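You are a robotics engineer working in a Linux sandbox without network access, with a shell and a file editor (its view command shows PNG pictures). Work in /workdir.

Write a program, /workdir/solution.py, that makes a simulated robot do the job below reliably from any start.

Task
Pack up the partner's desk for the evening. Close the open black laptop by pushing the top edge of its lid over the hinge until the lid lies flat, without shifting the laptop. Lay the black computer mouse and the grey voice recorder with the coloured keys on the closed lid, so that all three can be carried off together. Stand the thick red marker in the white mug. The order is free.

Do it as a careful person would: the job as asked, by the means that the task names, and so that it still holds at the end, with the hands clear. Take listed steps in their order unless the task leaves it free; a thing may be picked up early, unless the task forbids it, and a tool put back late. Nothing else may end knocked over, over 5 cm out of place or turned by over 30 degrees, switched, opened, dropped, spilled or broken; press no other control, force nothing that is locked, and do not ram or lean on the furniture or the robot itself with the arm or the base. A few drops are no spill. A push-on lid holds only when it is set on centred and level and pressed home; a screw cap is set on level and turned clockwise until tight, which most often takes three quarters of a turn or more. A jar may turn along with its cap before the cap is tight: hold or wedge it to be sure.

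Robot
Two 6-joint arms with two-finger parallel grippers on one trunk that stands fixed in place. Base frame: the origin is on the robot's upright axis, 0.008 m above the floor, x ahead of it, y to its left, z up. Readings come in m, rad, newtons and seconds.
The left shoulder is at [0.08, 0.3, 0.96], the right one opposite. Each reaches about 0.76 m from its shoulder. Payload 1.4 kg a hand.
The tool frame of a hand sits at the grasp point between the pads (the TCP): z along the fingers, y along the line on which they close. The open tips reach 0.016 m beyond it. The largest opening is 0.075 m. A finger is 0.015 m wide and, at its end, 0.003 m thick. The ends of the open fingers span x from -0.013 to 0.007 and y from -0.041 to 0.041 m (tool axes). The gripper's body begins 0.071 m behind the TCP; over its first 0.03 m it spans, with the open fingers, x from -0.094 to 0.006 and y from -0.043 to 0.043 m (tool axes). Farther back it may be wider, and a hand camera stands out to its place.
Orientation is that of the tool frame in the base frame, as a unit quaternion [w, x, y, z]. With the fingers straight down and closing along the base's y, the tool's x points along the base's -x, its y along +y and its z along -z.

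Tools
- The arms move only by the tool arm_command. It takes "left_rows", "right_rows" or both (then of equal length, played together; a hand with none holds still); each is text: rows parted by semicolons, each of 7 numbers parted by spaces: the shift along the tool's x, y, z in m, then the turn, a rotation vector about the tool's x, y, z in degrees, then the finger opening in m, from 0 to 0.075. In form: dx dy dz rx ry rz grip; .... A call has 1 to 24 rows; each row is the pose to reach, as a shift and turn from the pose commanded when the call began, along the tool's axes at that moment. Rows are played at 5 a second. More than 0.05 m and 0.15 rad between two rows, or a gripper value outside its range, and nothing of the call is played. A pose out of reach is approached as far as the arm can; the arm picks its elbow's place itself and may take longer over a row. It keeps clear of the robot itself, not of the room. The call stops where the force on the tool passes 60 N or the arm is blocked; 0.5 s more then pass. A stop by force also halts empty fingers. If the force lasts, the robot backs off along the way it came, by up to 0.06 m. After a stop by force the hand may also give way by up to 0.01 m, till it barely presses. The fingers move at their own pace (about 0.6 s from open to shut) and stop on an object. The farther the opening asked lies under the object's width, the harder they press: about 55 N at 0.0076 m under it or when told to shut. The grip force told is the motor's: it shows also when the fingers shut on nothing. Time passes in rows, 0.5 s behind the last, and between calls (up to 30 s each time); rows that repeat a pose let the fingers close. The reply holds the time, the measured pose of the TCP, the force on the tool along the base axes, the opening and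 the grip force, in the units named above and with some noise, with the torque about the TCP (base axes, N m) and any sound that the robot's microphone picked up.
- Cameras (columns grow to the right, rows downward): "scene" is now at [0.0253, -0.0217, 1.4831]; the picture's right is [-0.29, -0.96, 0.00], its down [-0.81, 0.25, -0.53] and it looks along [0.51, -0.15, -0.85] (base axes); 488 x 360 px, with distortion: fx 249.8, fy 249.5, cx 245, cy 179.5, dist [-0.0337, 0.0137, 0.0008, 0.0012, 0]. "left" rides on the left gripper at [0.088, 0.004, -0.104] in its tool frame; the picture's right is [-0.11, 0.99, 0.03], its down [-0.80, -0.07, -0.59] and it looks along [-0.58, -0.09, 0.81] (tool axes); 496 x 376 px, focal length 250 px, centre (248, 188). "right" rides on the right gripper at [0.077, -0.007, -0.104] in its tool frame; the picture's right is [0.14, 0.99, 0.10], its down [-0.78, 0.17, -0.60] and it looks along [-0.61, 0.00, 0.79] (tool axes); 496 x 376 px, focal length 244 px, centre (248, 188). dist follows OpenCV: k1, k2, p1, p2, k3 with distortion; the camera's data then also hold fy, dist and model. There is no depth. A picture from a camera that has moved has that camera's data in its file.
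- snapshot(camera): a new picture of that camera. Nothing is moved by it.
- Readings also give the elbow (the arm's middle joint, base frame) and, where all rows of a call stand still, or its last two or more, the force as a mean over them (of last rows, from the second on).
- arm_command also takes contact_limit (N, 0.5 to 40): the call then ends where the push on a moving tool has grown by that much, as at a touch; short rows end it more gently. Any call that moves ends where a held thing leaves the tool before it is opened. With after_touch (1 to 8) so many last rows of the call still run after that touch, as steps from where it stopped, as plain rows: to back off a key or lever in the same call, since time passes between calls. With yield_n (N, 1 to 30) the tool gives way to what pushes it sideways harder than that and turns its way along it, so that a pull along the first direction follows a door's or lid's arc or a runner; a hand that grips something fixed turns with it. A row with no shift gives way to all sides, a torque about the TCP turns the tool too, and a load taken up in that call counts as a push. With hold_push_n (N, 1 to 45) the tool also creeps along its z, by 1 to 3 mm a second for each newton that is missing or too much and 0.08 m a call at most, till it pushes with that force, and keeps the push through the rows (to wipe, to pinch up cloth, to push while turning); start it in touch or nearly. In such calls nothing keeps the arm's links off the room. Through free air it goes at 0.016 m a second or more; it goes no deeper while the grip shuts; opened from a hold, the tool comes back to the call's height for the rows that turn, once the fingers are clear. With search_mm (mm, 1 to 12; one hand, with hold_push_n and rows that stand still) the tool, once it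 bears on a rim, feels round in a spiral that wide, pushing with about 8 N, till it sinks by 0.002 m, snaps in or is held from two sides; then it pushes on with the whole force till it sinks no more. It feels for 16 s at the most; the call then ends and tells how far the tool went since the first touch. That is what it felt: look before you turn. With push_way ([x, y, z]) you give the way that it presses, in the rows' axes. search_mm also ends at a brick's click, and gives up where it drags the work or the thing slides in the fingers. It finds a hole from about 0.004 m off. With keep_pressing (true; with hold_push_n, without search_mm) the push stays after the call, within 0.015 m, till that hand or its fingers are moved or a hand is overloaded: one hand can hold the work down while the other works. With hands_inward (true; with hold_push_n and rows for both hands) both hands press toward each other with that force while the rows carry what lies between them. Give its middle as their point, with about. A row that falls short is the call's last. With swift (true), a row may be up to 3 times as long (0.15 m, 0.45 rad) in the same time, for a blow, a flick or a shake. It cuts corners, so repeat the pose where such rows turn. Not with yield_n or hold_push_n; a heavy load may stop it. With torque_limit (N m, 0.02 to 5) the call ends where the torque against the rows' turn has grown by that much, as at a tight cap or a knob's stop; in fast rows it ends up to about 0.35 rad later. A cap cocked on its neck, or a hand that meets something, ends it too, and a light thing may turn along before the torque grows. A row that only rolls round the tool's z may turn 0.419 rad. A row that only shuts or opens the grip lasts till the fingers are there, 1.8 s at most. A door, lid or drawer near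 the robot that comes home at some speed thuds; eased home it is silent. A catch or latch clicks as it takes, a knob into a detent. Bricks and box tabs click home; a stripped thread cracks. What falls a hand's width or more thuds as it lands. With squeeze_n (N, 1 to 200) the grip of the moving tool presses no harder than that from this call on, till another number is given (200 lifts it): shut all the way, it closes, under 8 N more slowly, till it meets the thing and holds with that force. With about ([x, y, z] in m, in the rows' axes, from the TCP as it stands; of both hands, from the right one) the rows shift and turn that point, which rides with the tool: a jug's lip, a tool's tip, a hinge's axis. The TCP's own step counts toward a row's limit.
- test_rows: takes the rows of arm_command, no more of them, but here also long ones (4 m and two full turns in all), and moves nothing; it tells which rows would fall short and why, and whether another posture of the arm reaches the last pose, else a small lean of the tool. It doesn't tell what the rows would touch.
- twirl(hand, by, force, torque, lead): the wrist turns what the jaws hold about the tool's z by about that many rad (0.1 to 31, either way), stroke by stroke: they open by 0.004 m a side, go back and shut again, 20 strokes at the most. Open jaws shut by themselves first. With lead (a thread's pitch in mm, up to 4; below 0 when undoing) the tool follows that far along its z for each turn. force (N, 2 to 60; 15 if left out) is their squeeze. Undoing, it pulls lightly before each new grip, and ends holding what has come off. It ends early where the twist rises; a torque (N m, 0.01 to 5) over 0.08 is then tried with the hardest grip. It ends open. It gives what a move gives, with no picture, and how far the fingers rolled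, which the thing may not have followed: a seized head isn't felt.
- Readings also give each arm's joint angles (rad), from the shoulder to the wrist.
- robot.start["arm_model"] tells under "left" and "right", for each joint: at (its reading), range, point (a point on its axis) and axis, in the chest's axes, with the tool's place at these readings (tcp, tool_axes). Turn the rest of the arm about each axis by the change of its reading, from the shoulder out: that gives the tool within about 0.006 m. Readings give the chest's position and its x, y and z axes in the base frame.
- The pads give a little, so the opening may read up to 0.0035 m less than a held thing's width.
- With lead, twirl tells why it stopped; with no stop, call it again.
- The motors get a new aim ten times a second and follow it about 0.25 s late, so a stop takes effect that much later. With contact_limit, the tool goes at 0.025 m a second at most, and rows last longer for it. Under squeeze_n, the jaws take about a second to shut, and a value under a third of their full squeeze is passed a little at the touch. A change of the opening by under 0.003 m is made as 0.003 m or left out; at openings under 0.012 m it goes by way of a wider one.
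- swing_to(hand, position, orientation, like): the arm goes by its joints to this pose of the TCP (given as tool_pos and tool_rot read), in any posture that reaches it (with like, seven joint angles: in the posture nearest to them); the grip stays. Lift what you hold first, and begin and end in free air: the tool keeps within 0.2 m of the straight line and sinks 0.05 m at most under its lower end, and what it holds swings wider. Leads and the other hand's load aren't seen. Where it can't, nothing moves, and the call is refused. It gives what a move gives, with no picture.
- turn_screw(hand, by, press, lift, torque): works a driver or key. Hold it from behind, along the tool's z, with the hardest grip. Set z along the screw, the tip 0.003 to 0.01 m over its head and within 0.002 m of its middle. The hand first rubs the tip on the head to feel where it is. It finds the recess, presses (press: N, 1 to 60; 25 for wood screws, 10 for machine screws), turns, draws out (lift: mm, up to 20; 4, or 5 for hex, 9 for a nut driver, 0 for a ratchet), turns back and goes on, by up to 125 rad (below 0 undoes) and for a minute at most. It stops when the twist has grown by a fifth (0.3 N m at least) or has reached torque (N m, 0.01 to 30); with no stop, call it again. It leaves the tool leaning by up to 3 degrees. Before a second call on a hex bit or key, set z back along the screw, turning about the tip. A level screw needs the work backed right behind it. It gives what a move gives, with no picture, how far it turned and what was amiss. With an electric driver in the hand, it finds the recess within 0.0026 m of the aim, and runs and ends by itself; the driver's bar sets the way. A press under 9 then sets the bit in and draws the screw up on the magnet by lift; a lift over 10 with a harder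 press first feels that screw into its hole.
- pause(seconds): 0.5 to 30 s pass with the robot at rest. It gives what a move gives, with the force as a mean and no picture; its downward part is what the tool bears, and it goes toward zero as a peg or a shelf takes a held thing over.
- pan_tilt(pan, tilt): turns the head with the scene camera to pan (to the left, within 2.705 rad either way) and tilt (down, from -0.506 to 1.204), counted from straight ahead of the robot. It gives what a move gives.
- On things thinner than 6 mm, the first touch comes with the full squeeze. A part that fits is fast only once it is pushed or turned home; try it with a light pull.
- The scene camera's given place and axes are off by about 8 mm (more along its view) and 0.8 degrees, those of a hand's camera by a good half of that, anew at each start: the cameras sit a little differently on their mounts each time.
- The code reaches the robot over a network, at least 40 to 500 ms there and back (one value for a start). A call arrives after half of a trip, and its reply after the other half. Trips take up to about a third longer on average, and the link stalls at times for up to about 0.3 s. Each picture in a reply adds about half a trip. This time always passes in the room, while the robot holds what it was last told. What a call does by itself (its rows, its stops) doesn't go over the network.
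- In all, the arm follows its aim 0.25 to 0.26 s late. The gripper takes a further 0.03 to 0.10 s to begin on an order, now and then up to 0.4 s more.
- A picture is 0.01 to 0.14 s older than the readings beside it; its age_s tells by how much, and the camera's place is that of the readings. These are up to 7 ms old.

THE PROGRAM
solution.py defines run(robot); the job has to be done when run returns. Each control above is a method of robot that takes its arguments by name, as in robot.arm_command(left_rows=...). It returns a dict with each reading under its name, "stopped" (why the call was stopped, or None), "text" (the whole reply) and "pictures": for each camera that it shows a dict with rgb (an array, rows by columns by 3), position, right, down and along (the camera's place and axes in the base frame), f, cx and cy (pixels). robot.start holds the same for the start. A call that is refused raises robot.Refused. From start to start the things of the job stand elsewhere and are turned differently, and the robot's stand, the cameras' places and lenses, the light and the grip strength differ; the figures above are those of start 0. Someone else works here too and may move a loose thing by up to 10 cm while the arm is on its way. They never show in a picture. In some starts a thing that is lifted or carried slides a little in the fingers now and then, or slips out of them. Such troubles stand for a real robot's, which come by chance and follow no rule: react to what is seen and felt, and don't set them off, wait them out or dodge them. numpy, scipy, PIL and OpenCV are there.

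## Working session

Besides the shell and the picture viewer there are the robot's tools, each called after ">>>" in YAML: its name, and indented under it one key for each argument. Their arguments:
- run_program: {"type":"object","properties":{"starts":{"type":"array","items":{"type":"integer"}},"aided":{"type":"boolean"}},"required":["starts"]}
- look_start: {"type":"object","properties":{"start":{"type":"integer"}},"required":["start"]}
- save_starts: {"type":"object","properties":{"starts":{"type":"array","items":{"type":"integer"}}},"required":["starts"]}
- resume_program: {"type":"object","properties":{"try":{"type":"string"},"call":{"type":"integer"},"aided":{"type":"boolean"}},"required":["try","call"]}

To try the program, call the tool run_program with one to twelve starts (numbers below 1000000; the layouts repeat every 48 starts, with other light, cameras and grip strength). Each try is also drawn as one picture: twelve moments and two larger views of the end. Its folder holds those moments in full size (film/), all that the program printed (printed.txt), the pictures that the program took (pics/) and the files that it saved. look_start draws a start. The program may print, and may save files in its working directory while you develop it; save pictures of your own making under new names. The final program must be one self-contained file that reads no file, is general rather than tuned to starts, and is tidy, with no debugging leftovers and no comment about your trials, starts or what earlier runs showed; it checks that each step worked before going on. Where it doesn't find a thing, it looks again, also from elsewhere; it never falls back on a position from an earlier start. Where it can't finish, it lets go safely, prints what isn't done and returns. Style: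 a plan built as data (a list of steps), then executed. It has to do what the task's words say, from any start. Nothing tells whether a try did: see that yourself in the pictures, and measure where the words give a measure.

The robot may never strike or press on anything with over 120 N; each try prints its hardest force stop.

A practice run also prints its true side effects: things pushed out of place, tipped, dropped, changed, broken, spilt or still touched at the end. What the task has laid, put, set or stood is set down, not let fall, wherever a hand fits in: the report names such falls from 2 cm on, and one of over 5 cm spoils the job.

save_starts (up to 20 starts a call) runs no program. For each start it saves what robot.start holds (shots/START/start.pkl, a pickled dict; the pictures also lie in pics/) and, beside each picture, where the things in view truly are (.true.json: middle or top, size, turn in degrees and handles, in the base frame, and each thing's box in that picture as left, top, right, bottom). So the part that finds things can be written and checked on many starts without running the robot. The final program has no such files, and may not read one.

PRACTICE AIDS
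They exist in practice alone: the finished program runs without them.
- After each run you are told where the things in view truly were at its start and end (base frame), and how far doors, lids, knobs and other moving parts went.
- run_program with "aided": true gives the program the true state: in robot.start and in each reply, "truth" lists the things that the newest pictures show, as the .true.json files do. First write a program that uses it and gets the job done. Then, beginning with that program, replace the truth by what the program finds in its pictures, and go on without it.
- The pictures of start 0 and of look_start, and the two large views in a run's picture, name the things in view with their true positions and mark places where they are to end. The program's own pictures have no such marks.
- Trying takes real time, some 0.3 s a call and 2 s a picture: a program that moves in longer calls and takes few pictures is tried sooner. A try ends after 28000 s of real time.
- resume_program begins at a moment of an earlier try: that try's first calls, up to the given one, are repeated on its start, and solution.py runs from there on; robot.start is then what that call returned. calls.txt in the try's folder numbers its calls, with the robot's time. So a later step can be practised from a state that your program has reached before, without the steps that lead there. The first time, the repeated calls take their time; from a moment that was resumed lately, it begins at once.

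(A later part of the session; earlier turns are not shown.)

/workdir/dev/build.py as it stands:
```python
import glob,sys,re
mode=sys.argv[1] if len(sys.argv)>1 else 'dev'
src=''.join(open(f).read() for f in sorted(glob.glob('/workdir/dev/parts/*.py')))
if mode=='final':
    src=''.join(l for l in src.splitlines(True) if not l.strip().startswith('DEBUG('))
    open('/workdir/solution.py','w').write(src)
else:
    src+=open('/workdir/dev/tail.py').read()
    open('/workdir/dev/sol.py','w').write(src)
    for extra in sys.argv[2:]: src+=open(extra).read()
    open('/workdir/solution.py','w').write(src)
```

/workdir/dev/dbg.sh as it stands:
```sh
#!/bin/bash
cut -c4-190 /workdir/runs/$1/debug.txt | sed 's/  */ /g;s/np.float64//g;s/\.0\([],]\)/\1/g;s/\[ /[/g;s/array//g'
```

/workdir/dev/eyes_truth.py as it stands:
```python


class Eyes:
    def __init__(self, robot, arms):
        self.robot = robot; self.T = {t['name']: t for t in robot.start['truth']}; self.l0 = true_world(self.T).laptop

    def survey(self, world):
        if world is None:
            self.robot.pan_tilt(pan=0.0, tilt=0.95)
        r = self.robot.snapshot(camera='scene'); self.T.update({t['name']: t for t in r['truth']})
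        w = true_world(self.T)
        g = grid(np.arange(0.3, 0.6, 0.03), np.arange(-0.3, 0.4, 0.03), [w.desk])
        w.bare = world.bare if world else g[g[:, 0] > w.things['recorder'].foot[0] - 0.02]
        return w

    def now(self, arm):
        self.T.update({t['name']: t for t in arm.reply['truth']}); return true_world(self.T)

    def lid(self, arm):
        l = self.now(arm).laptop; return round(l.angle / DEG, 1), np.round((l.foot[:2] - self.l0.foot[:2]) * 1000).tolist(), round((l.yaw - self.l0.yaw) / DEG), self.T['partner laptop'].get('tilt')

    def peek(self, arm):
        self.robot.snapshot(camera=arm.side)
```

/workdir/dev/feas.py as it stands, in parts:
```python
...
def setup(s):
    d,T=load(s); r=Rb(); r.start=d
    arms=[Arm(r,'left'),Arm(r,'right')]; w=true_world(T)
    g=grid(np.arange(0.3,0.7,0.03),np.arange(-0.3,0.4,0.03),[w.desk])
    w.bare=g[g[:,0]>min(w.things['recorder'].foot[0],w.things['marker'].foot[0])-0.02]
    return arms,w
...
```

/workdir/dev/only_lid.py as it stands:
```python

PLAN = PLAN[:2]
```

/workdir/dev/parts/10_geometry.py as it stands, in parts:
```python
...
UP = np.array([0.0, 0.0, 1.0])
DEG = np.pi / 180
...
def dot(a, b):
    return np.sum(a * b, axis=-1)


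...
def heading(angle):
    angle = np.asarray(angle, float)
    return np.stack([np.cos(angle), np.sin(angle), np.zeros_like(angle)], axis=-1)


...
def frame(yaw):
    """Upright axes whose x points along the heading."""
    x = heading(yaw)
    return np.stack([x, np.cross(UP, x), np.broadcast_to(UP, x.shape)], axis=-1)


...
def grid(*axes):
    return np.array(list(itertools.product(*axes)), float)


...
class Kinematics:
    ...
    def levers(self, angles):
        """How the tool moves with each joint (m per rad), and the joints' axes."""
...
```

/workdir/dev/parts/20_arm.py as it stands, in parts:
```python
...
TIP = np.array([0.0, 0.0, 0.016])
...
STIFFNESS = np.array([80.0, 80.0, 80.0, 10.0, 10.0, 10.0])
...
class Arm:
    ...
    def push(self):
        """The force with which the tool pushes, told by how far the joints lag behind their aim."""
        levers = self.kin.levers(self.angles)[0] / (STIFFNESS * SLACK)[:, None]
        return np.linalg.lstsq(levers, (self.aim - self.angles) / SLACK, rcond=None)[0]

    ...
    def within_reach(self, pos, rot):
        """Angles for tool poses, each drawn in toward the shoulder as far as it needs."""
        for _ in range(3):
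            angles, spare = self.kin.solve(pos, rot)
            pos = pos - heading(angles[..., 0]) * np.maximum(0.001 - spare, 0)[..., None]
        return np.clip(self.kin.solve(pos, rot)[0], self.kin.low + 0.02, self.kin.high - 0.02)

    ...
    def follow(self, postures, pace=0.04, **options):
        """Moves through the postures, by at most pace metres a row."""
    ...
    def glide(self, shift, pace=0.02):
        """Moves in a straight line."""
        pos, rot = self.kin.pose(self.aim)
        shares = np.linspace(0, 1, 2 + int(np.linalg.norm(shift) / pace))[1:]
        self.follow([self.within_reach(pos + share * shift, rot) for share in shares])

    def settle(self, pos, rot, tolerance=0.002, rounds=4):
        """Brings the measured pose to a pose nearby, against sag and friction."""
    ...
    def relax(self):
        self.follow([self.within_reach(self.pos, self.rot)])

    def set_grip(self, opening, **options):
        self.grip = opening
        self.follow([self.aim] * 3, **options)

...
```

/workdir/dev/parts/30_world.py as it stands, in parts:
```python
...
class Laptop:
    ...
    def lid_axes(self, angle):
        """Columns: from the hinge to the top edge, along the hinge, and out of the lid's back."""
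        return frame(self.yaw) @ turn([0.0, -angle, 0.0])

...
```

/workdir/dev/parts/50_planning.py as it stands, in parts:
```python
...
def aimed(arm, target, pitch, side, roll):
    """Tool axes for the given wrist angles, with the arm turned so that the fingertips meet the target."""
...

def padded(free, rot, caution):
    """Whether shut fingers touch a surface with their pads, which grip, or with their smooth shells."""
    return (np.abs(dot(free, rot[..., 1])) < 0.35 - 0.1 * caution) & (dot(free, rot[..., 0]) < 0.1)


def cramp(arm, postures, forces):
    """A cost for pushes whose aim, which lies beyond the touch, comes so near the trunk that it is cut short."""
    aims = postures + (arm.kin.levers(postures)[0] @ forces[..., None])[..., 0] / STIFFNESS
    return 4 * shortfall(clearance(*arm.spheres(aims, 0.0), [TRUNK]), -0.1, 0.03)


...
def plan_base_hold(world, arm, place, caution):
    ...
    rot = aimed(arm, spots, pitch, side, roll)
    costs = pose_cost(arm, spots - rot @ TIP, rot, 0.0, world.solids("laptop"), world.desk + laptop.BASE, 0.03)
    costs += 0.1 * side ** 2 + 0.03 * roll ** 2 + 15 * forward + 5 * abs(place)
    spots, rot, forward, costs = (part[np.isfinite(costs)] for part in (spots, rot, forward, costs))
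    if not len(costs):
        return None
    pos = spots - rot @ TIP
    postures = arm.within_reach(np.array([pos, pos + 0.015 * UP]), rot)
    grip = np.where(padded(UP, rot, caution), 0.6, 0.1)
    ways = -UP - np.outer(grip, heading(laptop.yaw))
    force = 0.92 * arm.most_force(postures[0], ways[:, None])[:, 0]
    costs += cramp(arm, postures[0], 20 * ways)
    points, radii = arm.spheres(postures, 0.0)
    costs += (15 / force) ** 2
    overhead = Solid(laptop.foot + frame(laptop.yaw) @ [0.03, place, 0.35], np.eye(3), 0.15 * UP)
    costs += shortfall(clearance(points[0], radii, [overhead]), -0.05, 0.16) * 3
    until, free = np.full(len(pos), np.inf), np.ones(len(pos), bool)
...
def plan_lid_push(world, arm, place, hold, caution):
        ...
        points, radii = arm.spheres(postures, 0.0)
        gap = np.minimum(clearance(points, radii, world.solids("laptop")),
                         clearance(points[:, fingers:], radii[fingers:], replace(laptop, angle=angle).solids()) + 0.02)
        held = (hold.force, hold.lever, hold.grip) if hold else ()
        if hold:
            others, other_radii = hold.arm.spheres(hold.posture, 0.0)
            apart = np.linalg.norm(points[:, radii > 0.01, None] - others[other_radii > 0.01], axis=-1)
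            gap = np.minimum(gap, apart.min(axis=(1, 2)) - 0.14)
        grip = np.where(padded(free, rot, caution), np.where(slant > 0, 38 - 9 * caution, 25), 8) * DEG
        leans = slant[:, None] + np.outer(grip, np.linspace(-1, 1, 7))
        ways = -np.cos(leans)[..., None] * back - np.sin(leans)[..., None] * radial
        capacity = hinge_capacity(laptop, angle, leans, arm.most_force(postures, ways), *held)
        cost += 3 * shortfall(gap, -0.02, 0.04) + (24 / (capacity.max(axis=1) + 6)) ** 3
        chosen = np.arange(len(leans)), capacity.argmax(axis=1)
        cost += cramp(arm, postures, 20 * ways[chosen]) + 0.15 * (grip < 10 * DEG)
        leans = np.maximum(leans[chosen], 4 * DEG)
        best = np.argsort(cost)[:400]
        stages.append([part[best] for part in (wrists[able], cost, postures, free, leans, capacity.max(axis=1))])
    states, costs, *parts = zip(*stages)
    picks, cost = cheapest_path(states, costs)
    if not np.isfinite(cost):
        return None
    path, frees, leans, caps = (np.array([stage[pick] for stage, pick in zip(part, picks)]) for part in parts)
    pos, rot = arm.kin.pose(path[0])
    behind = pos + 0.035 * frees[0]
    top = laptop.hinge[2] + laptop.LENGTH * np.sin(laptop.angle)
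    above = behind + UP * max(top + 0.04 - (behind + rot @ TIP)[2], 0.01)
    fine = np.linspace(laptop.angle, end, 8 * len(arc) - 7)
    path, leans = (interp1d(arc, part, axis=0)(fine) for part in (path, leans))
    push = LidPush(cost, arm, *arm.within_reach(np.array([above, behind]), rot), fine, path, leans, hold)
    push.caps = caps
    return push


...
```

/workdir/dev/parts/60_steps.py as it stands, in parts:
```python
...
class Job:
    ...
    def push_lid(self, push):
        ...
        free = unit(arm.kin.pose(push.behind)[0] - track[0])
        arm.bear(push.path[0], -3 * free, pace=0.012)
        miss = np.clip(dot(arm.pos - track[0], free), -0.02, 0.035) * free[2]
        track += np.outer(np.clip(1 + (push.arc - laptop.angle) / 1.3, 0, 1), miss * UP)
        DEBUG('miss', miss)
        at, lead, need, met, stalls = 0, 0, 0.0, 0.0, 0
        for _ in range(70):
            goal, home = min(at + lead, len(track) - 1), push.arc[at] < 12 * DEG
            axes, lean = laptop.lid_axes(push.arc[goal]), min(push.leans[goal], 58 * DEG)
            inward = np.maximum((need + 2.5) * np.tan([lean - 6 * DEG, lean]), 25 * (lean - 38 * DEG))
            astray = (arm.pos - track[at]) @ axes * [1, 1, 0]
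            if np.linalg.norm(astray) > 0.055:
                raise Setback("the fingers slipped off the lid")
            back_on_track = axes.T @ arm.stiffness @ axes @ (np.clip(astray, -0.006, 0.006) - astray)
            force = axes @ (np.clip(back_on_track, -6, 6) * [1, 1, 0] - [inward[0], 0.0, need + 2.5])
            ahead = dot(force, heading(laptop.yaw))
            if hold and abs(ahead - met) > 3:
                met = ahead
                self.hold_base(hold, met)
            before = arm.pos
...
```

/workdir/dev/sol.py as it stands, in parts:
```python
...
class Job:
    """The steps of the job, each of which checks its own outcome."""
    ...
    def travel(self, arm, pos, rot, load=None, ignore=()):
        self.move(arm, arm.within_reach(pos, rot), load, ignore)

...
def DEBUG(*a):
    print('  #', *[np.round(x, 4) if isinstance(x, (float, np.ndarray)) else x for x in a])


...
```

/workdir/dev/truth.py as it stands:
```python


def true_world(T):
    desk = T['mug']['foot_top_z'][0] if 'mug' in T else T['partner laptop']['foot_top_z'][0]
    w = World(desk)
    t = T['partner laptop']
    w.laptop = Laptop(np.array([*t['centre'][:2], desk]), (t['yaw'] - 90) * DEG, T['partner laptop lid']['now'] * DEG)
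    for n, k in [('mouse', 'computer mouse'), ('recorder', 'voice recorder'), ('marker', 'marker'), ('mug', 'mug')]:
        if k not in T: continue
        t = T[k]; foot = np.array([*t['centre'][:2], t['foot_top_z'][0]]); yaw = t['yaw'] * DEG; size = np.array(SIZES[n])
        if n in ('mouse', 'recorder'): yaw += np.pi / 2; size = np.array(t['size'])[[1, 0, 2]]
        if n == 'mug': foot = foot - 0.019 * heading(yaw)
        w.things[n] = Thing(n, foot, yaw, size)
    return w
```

View /workdir/runs/019_start9/film.png

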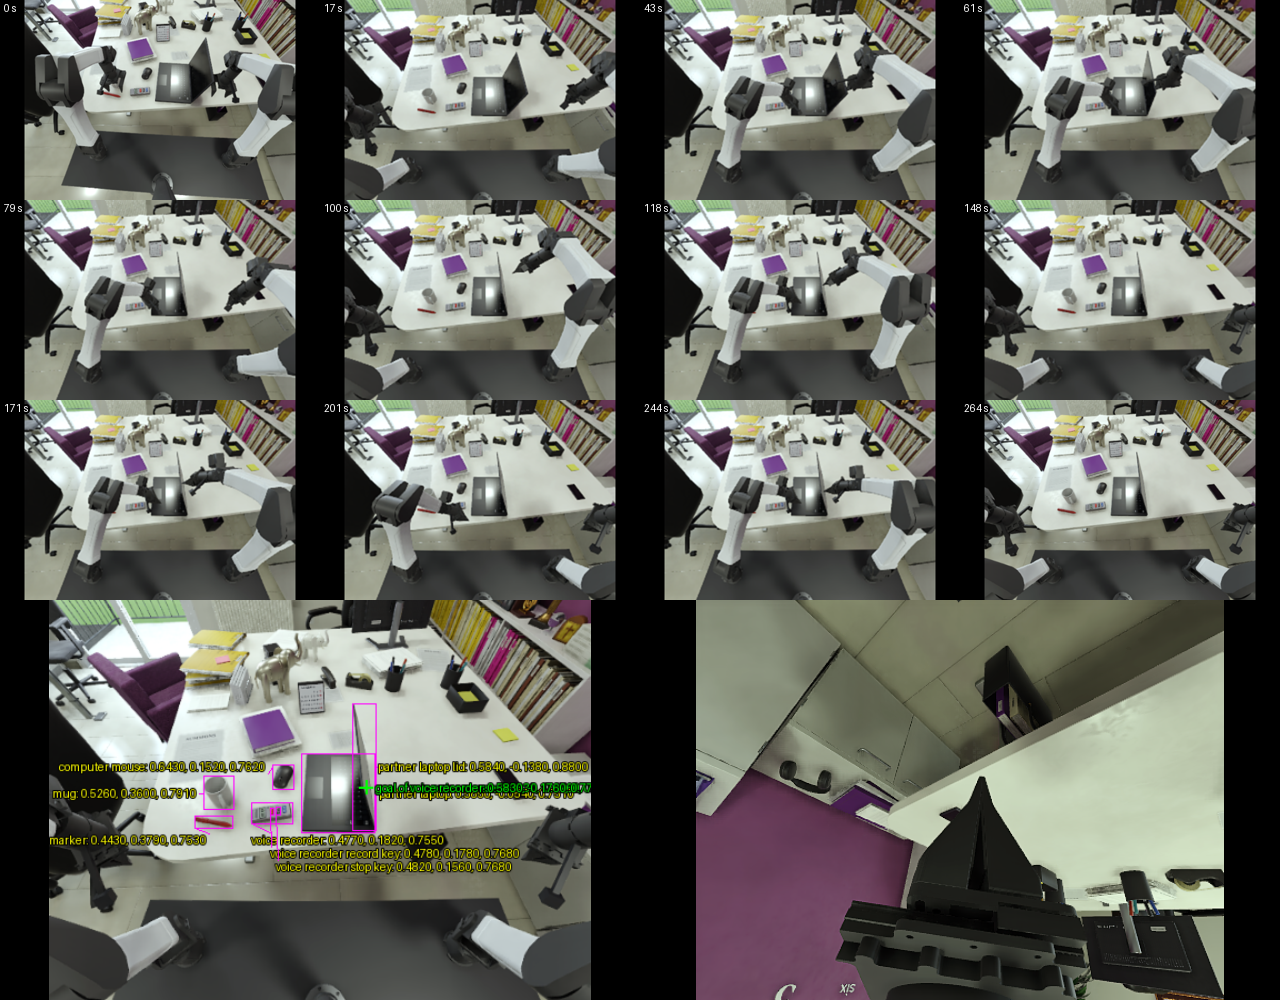

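```bash
cd /workdir/dev && cat holdlog.py; python3 holdlog.py 019_start4 8 32 | cut -c1-170; echo; python3 holdlog.py 019_start16 8 32 | cut -c1-170; echo;  python3 holdlog.py 019_start9 8 100 | cut -c1-170; cat exp_fric.py
```

```text
from stiff import *
exec(open('truth.py').read())
f=sys.argv[1]; T={}; hand=sys.argv[4] if len(sys.argv)>4 else 'left'; fm=lambda a,k=0:' '.join('%.*f'%(k,x) for x in a)
for i,h,l,t,J,r in replay('../runs/'+f+'/log.pkl'):
    T.update({t['name']:t for t in r['truth']})
    L=true_world(T).laptop; A=frame(L.yaw); R=rotm(r[h+'_tool_rot']); tip=(r[h+'_tool_pos']+R@TIP-L.foot)@A*1000
    if h==hand and int(sys.argv[2])<=i<=int(sys.argv[3]) and tip[2]<20:
        F=np.linalg.lstsq(J[:,:3]/(STIFFNESS*SLACK)[:,None],l/SLACK,rcond=None)[0]
        print(i,'tip',fm(tip),'F',fm(F@A),'rd',fm(-np.array(r[h+'_force'])@A),'M',fm(r[h+'_moment']@A,1),'lag',fm(l*100),'n',fm(R[2],2),'z',fm(R[:,2]@A,2))
14 tip 75 79 12 F 0 -1 -7 rd -4 8 -8 M 0.1 0.1 0.0 lag -0 6 4 12 1 -1 n -0.68 0.29 -0.67 z -0.44 0.60 -0.67
21 tip 60 68 9 F 0 -1 -14 rd 0 -0 -14 M 0.2 0.1 -0.1 lag 0 12 7 22 1 -2 n -0.67 0.32 -0.67 z -0.48 0.57 -0.67
27 tip 44 55 8 F -0 -1 -17 rd 1 -1 -17 M 0.2 0.1 -0.1 lag 0 14 9 26 2 -2 n -0.66 0.35 -0.66 z -0.52 0.53 -0.66


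11 tip 72 129 20 F -1 -0 -1 rd -0 -1 -3 M 0.1 -0.0 0.0 lag -0 1 1 -0 0 -0 n 0.08 -0.33 -0.94 z -0.30 -0.16 -0.94
13 tip 76 133 14 F 0 0 -7 rd 1 4 -8 M -0.1 -0.1 0.1 lag 0 4 3 4 -5 1 n 0.07 -0.31 -0.95 z -0.28 -0.15 -0.95
18 tip 74 134 13 F -2 0 -12 rd -3 -2 -14 M -0.1 -0.0 0.0 lag -1 7 4 4 -6 1 n 0.08 -0.31 -0.95 z -0.28 -0.15 -0.95
24 tip 74 135 13 F -4 1 -18 rd -4 2 -18 M -0.2 -0.1 -0.0 lag -2 11 5 5 -7 1 n 0.07 -0.31 -0.95 z -0.28 -0.15 -0.95
30 tip 75 137 10 F -7 0 -25 rd -7 -2 -25 M -0.4 -0.1 0.1 lag -3 14 7 5 -8 1 n 0.08 -0.30 -0.95 z -0.28 -0.15 -0.95
36 tip 76 140 5 F -9 1 -29 rd -8 2 -30 M -0.4 -0.1 0.1 lag -5 16 7 5 -7 1 n 0.08 -0.29 -0.95 z -0.27 -0.14 -0.95
42 tip 75 140 5 F -11 1 -29 rd -11 -1 -29 M -0.5 -0.1 0.1 lag -5 16 7 3 -5 1 n 0.08 -0.29 -0.95 z -0.27 -0.14 -0.95
48 tip 76 140 5 F -8 1 -29 rd -7 1 -29 M -0.4 -0.2 0.1 lag -4 16 8 6 -8 1 n 0.07 -0.29 -0.95 z -0.27 -0.14 -0.95
56 tip 75 140 5 F -10 1 -29 rd -11 -3 -30 M -0.5 -0.1 0.1 lag -5 16 7 4 -6 1 n 0.08 -0.29 -0.95 z -0.27 -0.14 -0.95
68 tip 73 134 15 F -1 -0 -4 rd -3 -2 -4 M -0.1 -0.1 0.1 lag -1 2 1 0 -1 0 n 0.07 -0.32 -0.95 z -0.28 -0.16 -0.95
76 tip 55 78 17 F -1 -0 0 rd -2 -8 -3 M -0.0 -0.1 -0.0 lag -0 1 -0 -1 1 -0 n 0.01 -0.70 -0.72 z -0.67 -0.20 -0.72
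78 tip 56 79 14 F -0 -0 -8 rd 0 4 -8 M -0.1 -0.0 0.0 lag -0 5 3 5 -8 2 n 0.00 -0.70 -0.72 z -0.67 -0.21 -0.72
85 tip 56 81 13 F -1 0 -14 rd -1 -2 -13 M -0.0 0.1 0.0 lag -1 9 5 9 -13 4 n 0.00 -0.70 -0.72 z -0.66 -0.21 -0.72
91 tip 58 84 9 F -2 0 -23 rd -2 0 -22 M -0.0 0.2 0.1 lag -1 14 7 15 -21 6 n 0.01 -0.69 -0.73 z -0.66 -0.20 -0.73
95 tip 58 86 5 F -2 0 -27 rd -3 -3 -26 M -0.2 0.3 0.0 lag -2 16 8 17 -25 7 n 0.02 -0.68 -0.73 z -0.65 -0.19 -0.73


def fric(self):
    arm = self.arms[1]
    arm.set_grip(0.0)
    for x, pitch, roll, way in [(0.56, 90, 0, (0, 0, -1)), (0.45, 90, 0, (0, 0, -1)), (0.66, 65, 0, (0, 0, -1)), (0.72, 50, 0, (0, 0, -1)), (0.5, 50, 0, (-0.4, 0, -1)), (0.5, 90, 0, (0, 0.7, -1)), (0.5, 90, 0, (-0.5, 0.5, -1))]:
        spot = np.array([x, -0.45, self.world.desk])
        rot = aimed(arm, spot, pitch * DEG, 0.0, roll * DEG)
        pos = spot - rot @ TIP
        self.travel(arm, pos + 0.04 * UP, rot)
        arm.settle(pos + 0.02 * UP, rot)
        arm.glide(-0.02 * UP)
        posture = arm.within_reach(pos, rot)
        res = []
        try:
            for force in list(range(6, 20, 4)) + list(np.arange(20, 56, 1.5)):
                lag = force * unit(way) @ arm.kin.levers(posture).T / STIFFNESS
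                arm.follow([posture + lag])
                p, R = arm.kin.pose(arm.aim)
                res.append('%.0fN %s %.3f %.2f %s' % (force, np.round(arm.aim - arm.angles, 2), np.linalg.norm(p - arm.pos), np.linalg.norm(turn_vector(R.T @ arm.rot)), arm.reply['right_force']))
        except Setback as e:
            res[-1] += str(e)[30:55]
        DEBUG(x, pitch, res[-1])
        arm.relax()
        arm.glide(0.04 * UP)


Job.fric = fric
PLAN = [PLAN[0], ('fric',)]
```

```bash
cd /workdir/dev && cat > exp_fric2.py <<'EOF'


def fric(self):
    arm = self.arms[0]
    arm.set_grip(0.0)
    for nx in (0.15, 0.0, -0.2, -0.4, -0.55, -0.7):
      for ny in (0.0, 0.12, -0.12, 0.25, -0.25, 0.4, -0.55):
        L = self.eyes.now(arm).laptop; self.world.laptop = L
        spot = min((L.foot + frame(L.yaw) @ [0.075, v, L.BASE] for v in (-0.09, 0.09)), key=lambda p: p[0])
        nz = -np.sqrt(1 - nx * nx - ny * ny)
        W = grid(np.radians(np.arange(30, 110, 1.0)), np.linspace(-0.9, 0.9, 61), [0.0])
        rots = aimed(arm, spot, *W.T)
        rot = rots[np.linalg.norm(rots[:, 2] - [nx, ny, nz], axis=1).argmin()]
        pos = spot - rot @ TIP
        try:
            self.travel(arm, pos + 0.04 * UP, rot)
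            arm.settle(pos + 0.02 * UP, rot, 0.004, 2)
            arm.glide(-0.02 * UP)
            posture = arm.within_reach(pos, rot)
            across = heading(posture[0] + np.pi / 2) * (1 if ny >= 0 else -1)
            arm.follow([posture + (-12 * UP) @ arm.kin.levers(posture)[0].T / STIFFNESS])
            p0 = arm.pos; res = []
            for ratio in (0.2, 0.4, 0.55):
                arm.follow([posture + 12 * (ratio * across - UP) @ arm.kin.levers(posture)[0].T / STIFFNESS])
                res.append('%3.0fmm %.2f' % (1000 * dot(arm.pos - p0, across), dot(arm.push, across) / -arm.push[2]))
                if dot(arm.pos - p0, across) > 0.02: break
            DEBUG(nx, ny, np.round(arm.rot[2], 2), 'dz %.0f' % (1000 * (p0[2] - pos[2])), ' | '.join(res), self.eyes.lid(arm)[1])
        except Setback as e:
            DEBUG(nx, ny, e)
        arm.relax()
        arm.glide(0.04 * UP)


Job.fric = fric
PLAN = [PLAN[0], ('fric',)]
EOF
python3 build.py dev truth.py eyes_truth.py exp_fric2.py
```

```text
(no output)
```

>>> run_program:
  starts: [7]
  aided: true

```text
start 7: the program ran to its end; ended at 520 s after 403 calls; force stops 0; side effects: none; picture: runs/020_start7/film.png
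truly, at the start (base frame, m): partner laptop lid middle [0.476, -0.271, 0.885], turned to 105.0 degrees (shut 0.0, open 105.0); computer mouse middle [0.591, 0.054, 0.767], turned -90.0 degrees; partner laptop middle [0.49, -0.119, 0.755], turned 175.0 degrees; voice recorder middle [0.408, 0.135, 0.758], turned 91.0 degrees; marker middle [0.416, 0.276, 0.756], turned 173.0 degrees; mug middle [0.549, 0.222, 0.795], turned 63.0 degrees; voice recorder record key middle [0.412, 0.135, 0.771], slid to -0.0 (shut 0.0, open 0.002); voice recorder stop key middle [0.434, 0.135, 0.771], slid to -0.0 (shut 0.0, open 0.002); voice recorder play key middle [0.456, 0.135, 0.771], slid to -0.0 (shut 0.0, open 0.002); partner laptop power key middle [0.332, -0.202, 0.762], slid to -0.0 (shut 0.0, open 0.002); partner laptop print key middle [0.337, -0.149, 0.762], slid to -0.0 (shut 0.0, open 0.002); summons sheet middle [0.777, 0.434, 0.748], its own corners [[0.626, 0.535, 0.748], [0.632, 0.325, 0.748], [0.928, 0.333, 0.748], [0.923, 0.543, 0.747]], 100% lying open
truly, at the end (base frame, m): partner laptop lid middle [0.476, -0.272, 0.885], turned to 105.3 degrees (shut 0.0, open 105.0); computer mouse middle [0.591, 0.054, 0.767], turned -90.0 degrees; partner laptop middle [0.49, -0.119, 0.755], turned 175.0 degrees; voice recorder middle [0.371, 0.131, 0.758], turned 91.0 degrees; marker middle [0.416, 0.276, 0.756], turned 173.0 degrees; mug middle [0.549, 0.222, 0.795], turned 63.0 degrees; partner laptop print key middle [0.337, -0.149, 0.762], slid to -0.0 (shut 0.0, open 0.002); voice recorder record key middle [0.375, 0.131, 0.771], slid to -0.0 (shut 0.0, open 0.002); voice recorder stop key middle [0.397, 0.131, 0.771], slid to -0.0 (shut 0.0, open 0.002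); voice recorder play key middle [0.419, 0.131, 0.771], slid to -0.0 (shut 0.0, open 0.002); partner laptop power key middle [0.332, -0.202, 0.762], slid to -0.0 (shut 0.0, open 0.002); costs sheet middle [0.764, -0.218, 0.748], its own corners [[0.814, -0.143, 0.747], [0.709, -0.146, 0.748], [0.713, -0.294, 0.748], [0.818, -0.291, 0.748]], 100% lying open
truly, parts that move: partner laptop lid turns from 0 (shut) to 105 (open) degrees: 105 at the start, 105 to 105.3 on the way, 105.3 at the end; voice recorder record key slides from 0 (shut) to 2 (open) mm: -0 at the start, -0 to -0 on the way, -0 at the end; voice recorder stop key slides from 0 (shut) to 2 (open) mm: -0 at the start, -0 to -0 on the way, -0 at the end; voice recorder play key slides from 0 (shut) to 2 (open) mm: -0 at the start, -0 to -0 on the way, -0 at the end; partner laptop power key slides from 0 (shut) to 2 (open) mm: -0 at the start, -0 to -0 on the way, -0 at the end; partner laptop print key slides from 0 (shut) to 2 (open) mm: -0 at the start, -0 to -0 on the way, -0 at the end
```

```bash
cd /workdir/dev && ./dbg.sh 020_start7
```

```text
 clear_view []
 fric []
 0.15 0.0 [0.11 0.01 -0.99] dz 5 3mm 0.16 | 3mm 0.33 | 4mm 0.44 [0, 0]
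 0.15 0.12 [0.12 0.12 -0.98] dz 5 1mm 0.19 | 4mm 0.35 | 5mm 0.49 [0, 0]
 0.15 -0.12 [0.12 -0.13 -0.98] dz 6 5mm 0.16 | 4mm 0.34 | 6mm 0.46 [0, 0]
 0.15 0.25 [0.13 0.27 -0.95] dz 3 -1mm 0.20 | -0mm 0.35 | 3mm 0.49 [0, 0]
 0.15 -0.25 [0.15 -0.27 -0.95] dz 7 5mm 0.18 | 6mm 0.34 | 6mm 0.48 [0, 0]
 0.15 0.4 [0.15 0.41 -0.9 ] dz 2 -2mm 0.22 | 0mm 0.39 | -4mm 0.53 [0, 0]
 0.15 -0.55 [0.15 -0.57 -0.81] dz 9 0mm 0.24 | 1mm 0.40 | 2mm 0.52 [0, 0]
 0.0 0.0 [-0.01 0.01 -1. ] dz 1 4mm 0.15 | 4mm 0.34 | 6mm 0.47 [0, 0]
 0.0 0.12 [0.01 0.13 -0.99] dz 0 3mm 0.16 | 4mm 0.36 | 4mm 0.51 [0, 0]
 0.0 -0.12 [0.01 -0.11 -0.99] dz 1 2mm 0.25 | 3mm 0.42 | 5mm 0.56 [0, 0]
 0.0 0.25 [-0.01 0.24 -0.97] dz -0 2mm 0.20 | 3mm 0.38 | 4mm 0.53 [0, 0]
 0.0 -0.25 [-0. -0.24 -0.97] dz 2 3mm 0.21 | 4mm 0.40 | 5mm 0.55 [0, 0]
 0.0 0.4 [0. 0.41 -0.91] dz -1 1mm 0.21 | 3mm 0.39 | 3mm 0.54 [0, 0]
 0.0 -0.55 [-0. -0.55 -0.84] dz 2 3mm 0.19 | 4mm 0.37 | 5mm 0.50 [0, 0]
 -0.2 0.0 [-0.2 0.02 -0.98] dz -1 3mm 0.16 | 4mm 0.35 | 4mm 0.50 [0, 0]
 -0.2 0.12 [-0.2 0.12 -0.97] dz -1 2mm 0.20 | 3mm 0.39 | 4mm 0.54 [0, 0]
 -0.2 -0.12 [-0.2 -0.12 -0.97] dz -1 4mm 0.19 | 5mm 0.38 | 5mm 0.52 [0, 0]
 -0.2 0.25 [-0.2 0.27 -0.94] dz -1 2mm 0.19 | 3mm 0.39 | 4mm 0.54 [0, 0]
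 -0.2 -0.25 [-0.2 -0.26 -0.94] dz 0 3mm 0.20 | 4mm 0.40 | 5mm 0.55 [0, 0]
 -0.2 0.4 [-0.2 0.41 -0.89] dz -2 2mm 0.19 | 3mm 0.38 | 4mm 0.53 [0, 0]
 -0.2 -0.55 [-0.2 -0.56 -0.81] dz 2 3mm 0.21 | 4mm 0.39 | 5mm 0.54 [0, 0]
 -0.4 0.0 [-0.4 0.02 -0.92] dz -3 2mm 0.16 | 3mm 0.36 | 4mm 0.53 [0, 0]
 -0.4 0.12 [-0.4 0.12 -0.91] dz -3 4mm 0.18 | 5mm 0.40 | 5mm 0.56 [0, 0]
 -0.4 -0.12 [-0.39 -0.12 -0.91] dz -2 4mm 0.19 | 5mm 0.39 | 5mm 0.54 [0, 0]
 -0.4 0.25 [-0.4 0.25 -0.88] dz -3 4mm 0.19 | 5mm 0.39 | 5mm 0.55 [0, 0]
 -0.4 -0.25 [-0.41 -0.24 -0.88] dz -1 3mm 0.20 | 4mm 0.42 | 5mm 0.58 [0, 0]
 -0.4 0.4 [-0.4 0.4 -0.83] dz -3 2mm 0.17 | 4mm 0.37 | 5mm 0.54 [0, 0]
 -0.4 -0.55 [-0.41 -0.55 -0.73] dz -0 2mm 0.18 | 3mm 0.36 | 4mm 0.50 [0, 0]
 -0.55 0.0 [-0.53 0.01 -0.85] dz -4 3mm 0.16 | 4mm 0.37 | 5mm 0.53 [0, 0]
 -0.55 0.12 [-0.52 0.14 -0.84] dz -4 2mm 0.17 | 3mm 0.36 | 4mm 0.53 [0, 0]
 -0.55 -0.12 [-0.54 -0.13 -0.83] dz -3 3mm 0.21 | 4mm 0.44 | 5mm 0.61 [0, 0]
 -0.55 0.25 [-0.53 0.26 -0.81] dz -4 4mm 0.18 | 5mm 0.39 | 5mm 0.55 [0, 0]
 -0.55 -0.25 [-0.53 -0.25 -0.81] dz -3 3mm 0.19 | 5mm 0.40 | 5mm 0.55 [0, 0]
 -0.55 0.4 [-0.51 0.47 -0.72] dz -4 9mm -0.00 | 20mm 0.01 [0, 0]
 -0.55 -0.55 [-0.52 -0.6 -0.61] dz -1 7mm 0.04 | 15mm 0.07 | 22mm 0.12 [0, 0]
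 -0.7 0.0 [-0.68 0.07 -0.73] dz -6 10mm 0.03 | 26mm 0.03 [0, 0]
 -0.7 0.12 [-0.67 0.2 -0.72] dz -6 11mm 0.05 | 25mm 0.05 [0, 0]
 -0.7 -0.12 [-0.67 -0.2 -0.71] dz -5 9mm 0.11 | 22mm 0.11 [0, 0]
 -0.7 0.25 [-0.66 0.32 -0.68] dz -6 11mm -0.00 | 24mm -0.03 [0, 0]
 -0.7 -0.25 [-0.67 -0.31 -0.68] dz -4 9mm 0.13 | 23mm 0.12 [0, 0]
 -0.7 0.4 [-0.65 0.48 -0.59] dz -5 9mm -0.04 | 19mm -0.00 | 26mm 0.02 [0, 0]
 -0.7 -0.55 [-0.53 -0.67 -0.51] dz 1 3mm 0.61 | 5mm 0.78 | 24mm 0.48 [0, 0]
```

```bash
cd /workdir/dev && python3 - <<'EOF'
s=open('exp_fric2.py').read()
s=s.replace("for nx in (0.15, 0.0, -0.2, -0.4, -0.55, -0.7):","for nx in (55, 45, 36, 28):").replace("for ny in (0.0, 0.12, -0.12, 0.25, -0.25, 0.4, -0.55):","for ny in (-112, -90, -70, -50, -30, 30, 50, 70, 90, 112):")
a=s.index("        nz ="); b=s.index("        pos = spot")
s=s[:a]+"        if nx < 40 and abs(ny) < 60: continue\n        rot = aimed(arm, spot, nx * DEG, 0.0, ny * DEG)\n"+s[b:]
s=s.replace("spot = min(","spot = max(")
open('exp_fric3.py','w').write(s)
from feas import *
w,arms=setup(7)[-2:] if len(setup(7))>2 else setup(7)
print(arms[0].kin.low,arms[0].kin.high,arms[0].lens)
EOF
python3 build.py dev truth.py eyes_truth.py exp_fric3.py
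```

```text
Traceback (most recent call last):
  File "<stdin>", line 9, in <module>
TypeError: 'World' object is not subscriptable
```

>>> run_program:
  starts: [7]
  aided: true

```text
start 7: the program ran to its end; ended at 451 s after 319 calls; force stops 0; side effects: none; picture: runs/021_start7/film.png
truly, at the start (base frame, m): partner laptop lid middle [0.476, -0.271, 0.885], turned to 105.0 degrees (shut 0.0, open 105.0); computer mouse middle [0.591, 0.054, 0.767], turned -90.0 degrees; partner laptop middle [0.49, -0.119, 0.755], turned 175.0 degrees; voice recorder middle [0.408, 0.135, 0.758], turned 91.0 degrees; marker middle [0.416, 0.276, 0.756], turned 173.0 degrees; mug middle [0.549, 0.222, 0.795], turned 63.0 degrees; voice recorder record key middle [0.412, 0.135, 0.771], slid to -0.0 (shut 0.0, open 0.002); voice recorder stop key middle [0.434, 0.135, 0.771], slid to -0.0 (shut 0.0, open 0.002); voice recorder play key middle [0.456, 0.135, 0.771], slid to -0.0 (shut 0.0, open 0.002); partner laptop power key middle [0.332, -0.202, 0.762], slid to -0.0 (shut 0.0, open 0.002); partner laptop print key middle [0.337, -0.149, 0.762], slid to -0.0 (shut 0.0, open 0.002); summons sheet middle [0.777, 0.434, 0.748], its own corners [[0.626, 0.535, 0.748], [0.632, 0.325, 0.748], [0.928, 0.333, 0.748], [0.923, 0.543, 0.747]], 100% lying open
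truly, at the end (base frame, m): partner laptop lid middle [0.476, -0.272, 0.885], turned to 105.2 degrees (shut 0.0, open 105.0); computer mouse middle [0.61, 0.052, 0.767], turned -87.0 degrees; partner laptop middle [0.49, -0.119, 0.755], turned 175.0 degrees; voice recorder middle [0.408, 0.135, 0.758], turned 91.0 degrees; marker middle [0.416, 0.276, 0.756], turned 173.0 degrees; mug middle [0.549, 0.222, 0.795], turned 63.0 degrees; voice recorder play key middle [0.456, 0.135, 0.771], slid to -0.0 (shut 0.0, open 0.002); voice recorder stop key middle [0.434, 0.135, 0.771], slid to -0.0 (shut 0.0, open 0.002); voice recorder record key middle [0.412, 0.135, 0.771], slid to -0.0 (shut 0.0, open 0.002); partner laptop print key middle [0.337, -0.149, 0.762], slid to -0.0 (shut 0.0, open 0.002); costs sheet middle [0.764, -0.218, 0.748], its own corners [[0.814, -0.143, 0.747], [0.709, -0.146, 0.748], [0.713, -0.294, 0.748], [0.818, -0.291, 0.748]], 100% lying open; partner laptop power key middle [0.332, -0.202, 0.762], slid to -0.0 (shut 0.0, open 0.002); court diary middle [0.837, 0.141, 0.788], turned -92.0 degrees; paper stack middle [0.865, 0.134, 0.761], turned -92.0 degrees
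truly, parts that move: partner laptop lid turns from 0 (shut) to 105 (open) degrees: 105 at the start, 105 to 105.2 on the way, 105.2 at the end; voice recorder record key slides from 0 (shut) to 2 (open) mm: -0 at the start, -0 to -0 on the way, -0 at the end; voice recorder stop key slides from 0 (shut) to 2 (open) mm: -0 at the start, -0 to -0 on the way, -0 at the end; voice recorder play key slides from 0 (shut) to 2 (open) mm: -0 at the start, -0 to -0 on the way, -0 at the end; partner laptop power key slides from 0 (shut) to 2 (open) mm: -0 at the start, -0 to -0 on the way, -0 at the end; partner laptop print key slides from 0 (shut) to 2 (open) mm: -0 at the start, -0 to -0 on the way, -0 at the end
```

```bash
cd /workdir/dev && ./dbg.sh 021_start7
```

```text
 clear_view []
 fric []
 55 -112 [0.2 -0.52 -0.83] dz -10 2mm 0.24 | 4mm 0.46 | 4mm 0.63 [0, 0]
 55 -90 [-0. -0.54 -0.84] dz -10 4mm 0.20 | 6mm 0.41 | 7mm 0.58 [0, 0]
 55 -70 [-0.19 -0.52 -0.84] dz -7 2mm 0.19 | 4mm 0.40 | 5mm 0.56 [0, 0]
 55 -50 [-0.35 -0.43 -0.83] dz -6 4mm 0.19 | 6mm 0.38 | 7mm 0.53 [0, 0]
 55 -30 [-0.48 -0.28 -0.83] dz -5 2mm 0.19 | 3mm 0.38 | 4mm 0.53 [0, 0]
 55 30 [-0.47 0.28 -0.84] dz -5 3mm 0.17 | 4mm 0.37 | 5mm 0.51 [0, 0]
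 55 50 [-0.34 0.43 -0.84] dz -6 1mm 0.18 | 3mm 0.36 | 4mm 0.50 [0, 0]
 55 70 [-0.18 0.51 -0.84] dz -8 2mm 0.21 | 4mm 0.41 | 5mm 0.55 [0, 0]
 55 90 [0. 0.54 -0.84] dz -11 3mm 0.19 | 5mm 0.41 | 6mm 0.60 [0, 0]
 55 112 [0.21 0.51 -0.84] dz -10 3mm 0.19 | 5mm 0.41 | 6mm 0.58 [0, 0]
 45 -112 [0.28 -0.61 -0.74] dz -12 5mm 0.20 | 27mm 0.15 [0, 0]
 45 -90 [0.03 -0.68 -0.74] dz -12 4mm 0.17 | 11mm 0.30 | 20mm 0.37 [0, 0]
 45 -70 [-0.2 -0.65 -0.73] dz -9 4mm 0.19 | 21mm 0.21 [0, 0]
 45 -50 [-0.39 -0.56 -0.73] dz -8 16mm 0.06 | 36mm 0.03 [0, 0]
 45 -30 [-0.56 -0.4 -0.73] dz -6 13mm 0.06 | 34mm 0.04 [0, 0]
 45 30 [-0.56 0.4 -0.72] dz -7 16mm 0.03 | 36mm 0.02 [0, 0]
 45 50 [-0.38 0.56 -0.73] dz -8 14mm 0.06 | 35mm 0.05 [0, 0]
 45 70 [-0.19 0.65 -0.73] dz -11 3mm 0.17 | 12mm 0.27 | 25mm 0.30 [0, 0]
 45 90 [0.03 0.67 -0.74] dz -12 2mm 0.20 | 11mm 0.32 | 22mm 0.34 [0, 0]
 45 112 [0.29 0.62 -0.73] dz -12 4mm 0.18 | 28mm 0.12 [0, 0]
 36 -112 [0.29 -0.73 -0.62] dz -13 5mm 0.21 | 6mm 0.42 | 7mm 0.59 [0, 0]
 36 -90 [-0. -0.78 -0.62] dz -14 5mm 0.16 | 6mm 0.39 | 7mm 0.57 [0, 0]
 36 -70 [-0.27 -0.74 -0.62] dz -12 4mm 0.19 | 5mm 0.40 | 6mm 0.56 [0, 0]
 36 70 [-0.26 0.74 -0.62] dz -11 2mm 0.17 | 3mm 0.39 | 4mm 0.55 [0, 0]
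 36 90 [-0. 0.79 -0.62] dz -14 2mm 0.18 | 4mm 0.41 | 5mm 0.57 [0, 0]
 36 112 [0.23 0.74 -0.63] dz -11 6mm 0.16 | 8mm 0.53 | 9mm 0.81 [0, 0]
 28 -112 [0.26 -0.82 -0.51] dz -13 5mm 0.01 | 8mm 0.32 | 9mm 0.54 [0, 0]
 28 -90 [0. -0.86 -0.51] dz -15 4mm 0.18 | 6mm 0.38 | 7mm 0.53 [0, 0]
 28 -70 [-0.29 -0.81 -0.5 ] dz -13 4mm 0.17 | 5mm 0.40 | 6mm 0.57 [0, 0]
 28 70 [-0.29 0.81 -0.51] dz -13 3mm 0.17 | 4mm 0.38 | 5mm 0.53 [0, 0]
 28 90 [-0. 0.86 -0.51] dz -15 3mm 0.18 | 4mm 0.41 | 5mm 0.58 [0, 0]
 28 112 [0.22 0.84 -0.49] dz 5 5mm 0.11 | 8mm 0.62 | 11mm 0.76 [0, 0]
```

```bash
cd /workdir/dev && python3 - <<'EOF'
p='parts/50_planning.py'; s=open(p).read()
a=s.index("def padded"); b=s.index("def cramp")
s=s[:a]+'''def tips_grip(free, rot, caution):
    """Whether shut fingertips grip a surface: end on or on their side they do, on their smooth bevel they skid."""
    x, y, z = np.moveaxis(np.abs(free[..., None, :] @ rot)[..., 0, :], -1, 0)
    return (z > 0.83 + 0.04 * caution) | ((y > 0.78 + 0.04 * caution) & (x < 0.3))


'''+s[b:]
s=s.replace("grip = np.where(padded(UP, rot, caution), 0.6, 0.1)","grip = np.where(tips_grip(UP, rot, caution), 0.55, 0.0)")
s=s.replace("grip = np.where(padded(free, rot, caution), np.where(slant > 0, 38 - 9 * caution, 25), 8) * DEG",
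 "grip = np.where(slant > 0, 36 - 8 * caution, 24 * tips_grip(free, rot, caution)) * DEG")
s=s.replace("leans = np.maximum(leans[chosen], 4 * DEG)","leans = np.maximum(leans[chosen], 0.0)")
s=s.replace("    path, leans = (interp1d(arc, part, axis=0)(fine) for part in (path, leans))","    path = interp1d(arc, path, axis=0)(fine)\n    leans = np.minimum(interp1d(arc, leans)(fine), interp1d(arc, ndimage.minimum_filter1d(leans, 3) + 10 * DEG)(fine))")
open(p,'w').write(s)
p='parts/60_steps.py'; s=open(p).read()
old=s[s.index("            axes, lean = laptop.lid_axes"):s.index("            if np.linalg.norm(astray) > 0.055")]
new='''            axes = laptop.lid_axes(push.arc[goal])
            astray = (arm.pos - track[at]) @ axes * [1, 1, 0]
            lean = min(push.leans[goal], 58 * DEG) * np.interp(astray[0], [-0.022, -0.012], [0, 1])
            inward = np.maximum((need + 2.5) * np.tan([0.9 * lean, lean]), 25 * (lean - 38 * DEG))
'''
s=s.replace(old,new)
open(p,'w').write(s)
EOF
python3 build.py dev truth.py eyes_truth.py only_lid.py; cat feas_lid.py; python3 feas_lid.py 4 16 15 7 8 9 2 33 19 3 5 21 26 32
```

```text
from feas import *
f=lambda a:' '.join('%.0f'%x for x in a)
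for s in [int(a) for a in sys.argv[1:]] or starts():
    arms,w=setup(s); t=time.time()
    p=plan_shutting(w,arms); a=p.arm.side[0]; h=p.hold; P=p.path[::24]
    if h: pos,rot=h.arm.kin.pose(h.posture)
    print(s,'%.0fs'%(time.time()-t),a,'%.2f'%p.cost,'min %.0f'%p.caps.min(),'| pitch',f(P[:,1:4].sum(1)/DEG),'| side',f(P[:,4]/DEG),'| roll',f(P[::2,5]/DEG),'| lean',f(p.leans[::24]/DEG),'| H %.0fN until %.0f g%.2f'%(h.force,h.until/DEG,h.grip) if h else 'NOHOLD',h and np.round((pos+rot@TIP-w.laptop.foot)@frame(w.laptop.yaw),3)[:2],h and round(np.degrees(np.arcsin(-rot[2,2]))),flush=True)
4 5s r 1.09 min 12 | pitch 33 54 78 87 | side -34 -34 -34 -34 | roll 92 92 | lean 50 30 27 24 | H 20N until 37 g0.55 [0.075 0.08 ] 38
16 5s r 1.08 min 13 | pitch 39 66 81 86 | side -34 -34 -34 -34 | roll 92 92 | lean 49 34 26 24 | H 20N until 37 g0.55 [0.075 0.08 ] 38
15 1s r 1.06 min 11 | pitch 63 69 51 | side -23 -23 -11 | roll -23 -23 | lean 65 51 24 | H 18N until 49 g0.00 [0.055 0.135] 38
7 5s r 0.36 min 23 | pitch 85 85 85 77 | side -12 -12 -12 -24 | roll -25 -27 | lean 48 34 30 16 | H 33N until 41 g0.55 [0.055 0.08 ] 57
8 3s l 2.84 min 5 | pitch 9 30 45 64 | side 24 1 2 24 | roll 69 71 | lean 57 28 0 10 | H 33N until 41 g0.55 [ 0.055 -0.135] 57
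9 4s r 0.38 min 23 | pitch 76 73 65 65 | side -23 -24 -36 -36 | roll -48 -49 | lean 46 37 24 16 | H 33N until 41 g0.55 [0.055 0.08 ] 57
2 1s r 1.11 min 13 | pitch 57 63 | side 0 0 | roll 23 | lean 51 49 | H 11N until 73 g0.55 [0.055 0.135] 30
33 1s r 0.95 min 13 | pitch 69 72 54 | side -11 -11 -11 | roll 23 23 | lean 52 47 24 | H 11N until 65 g0.55 [0.075 0.135] 33
19 3s r 1.59 min 5 | pitch 72 75 75 54 51 57 | side 23 23 34 -0 -0 -0 | roll -23 -23 -23 | lean 79 61 34 24 0 0 NOHOLD None None
3 4s r 0.88 min 14 | pitch 42 61 79 84 | side 22 45 34 -0 | roll -70 -72 | lean 46 33 13 24 | H 33N until 41 g0.55 [ 0.055 -0.135] 57
5 4s r 0.83 min 14 | pitch 38 55 76 86 | side 33 44 34 11 | roll -48 -49 | lean 47 26 17 10 | H 33N until 38 g0.55 [ 0.075 -0.08 ] 57
21 3s r 0.71 min 17 | pitch 49 66 78 87 | side 44 45 34 -0 | roll -49 -51 | lean 51 31 15 0 | H 33N until 37 g0.55 [0.075 0.135] 57
26 5s r 0.88 min 16 | pitch 44 65 83 89 | side 33 45 34 23 | roll -70 -71 | lean 45 37 26 10 | H 22N until 39 g0.55 [0.055 0.08 ] 38
32 4s r 0.73 min 19 | pitch 50 59 76 87 | side 45 45 45 11 | roll -70 -72 | lean 46 26 18 24 | H 32N until 40 g0.55 [ 0.075 -0.08 ] 57
```

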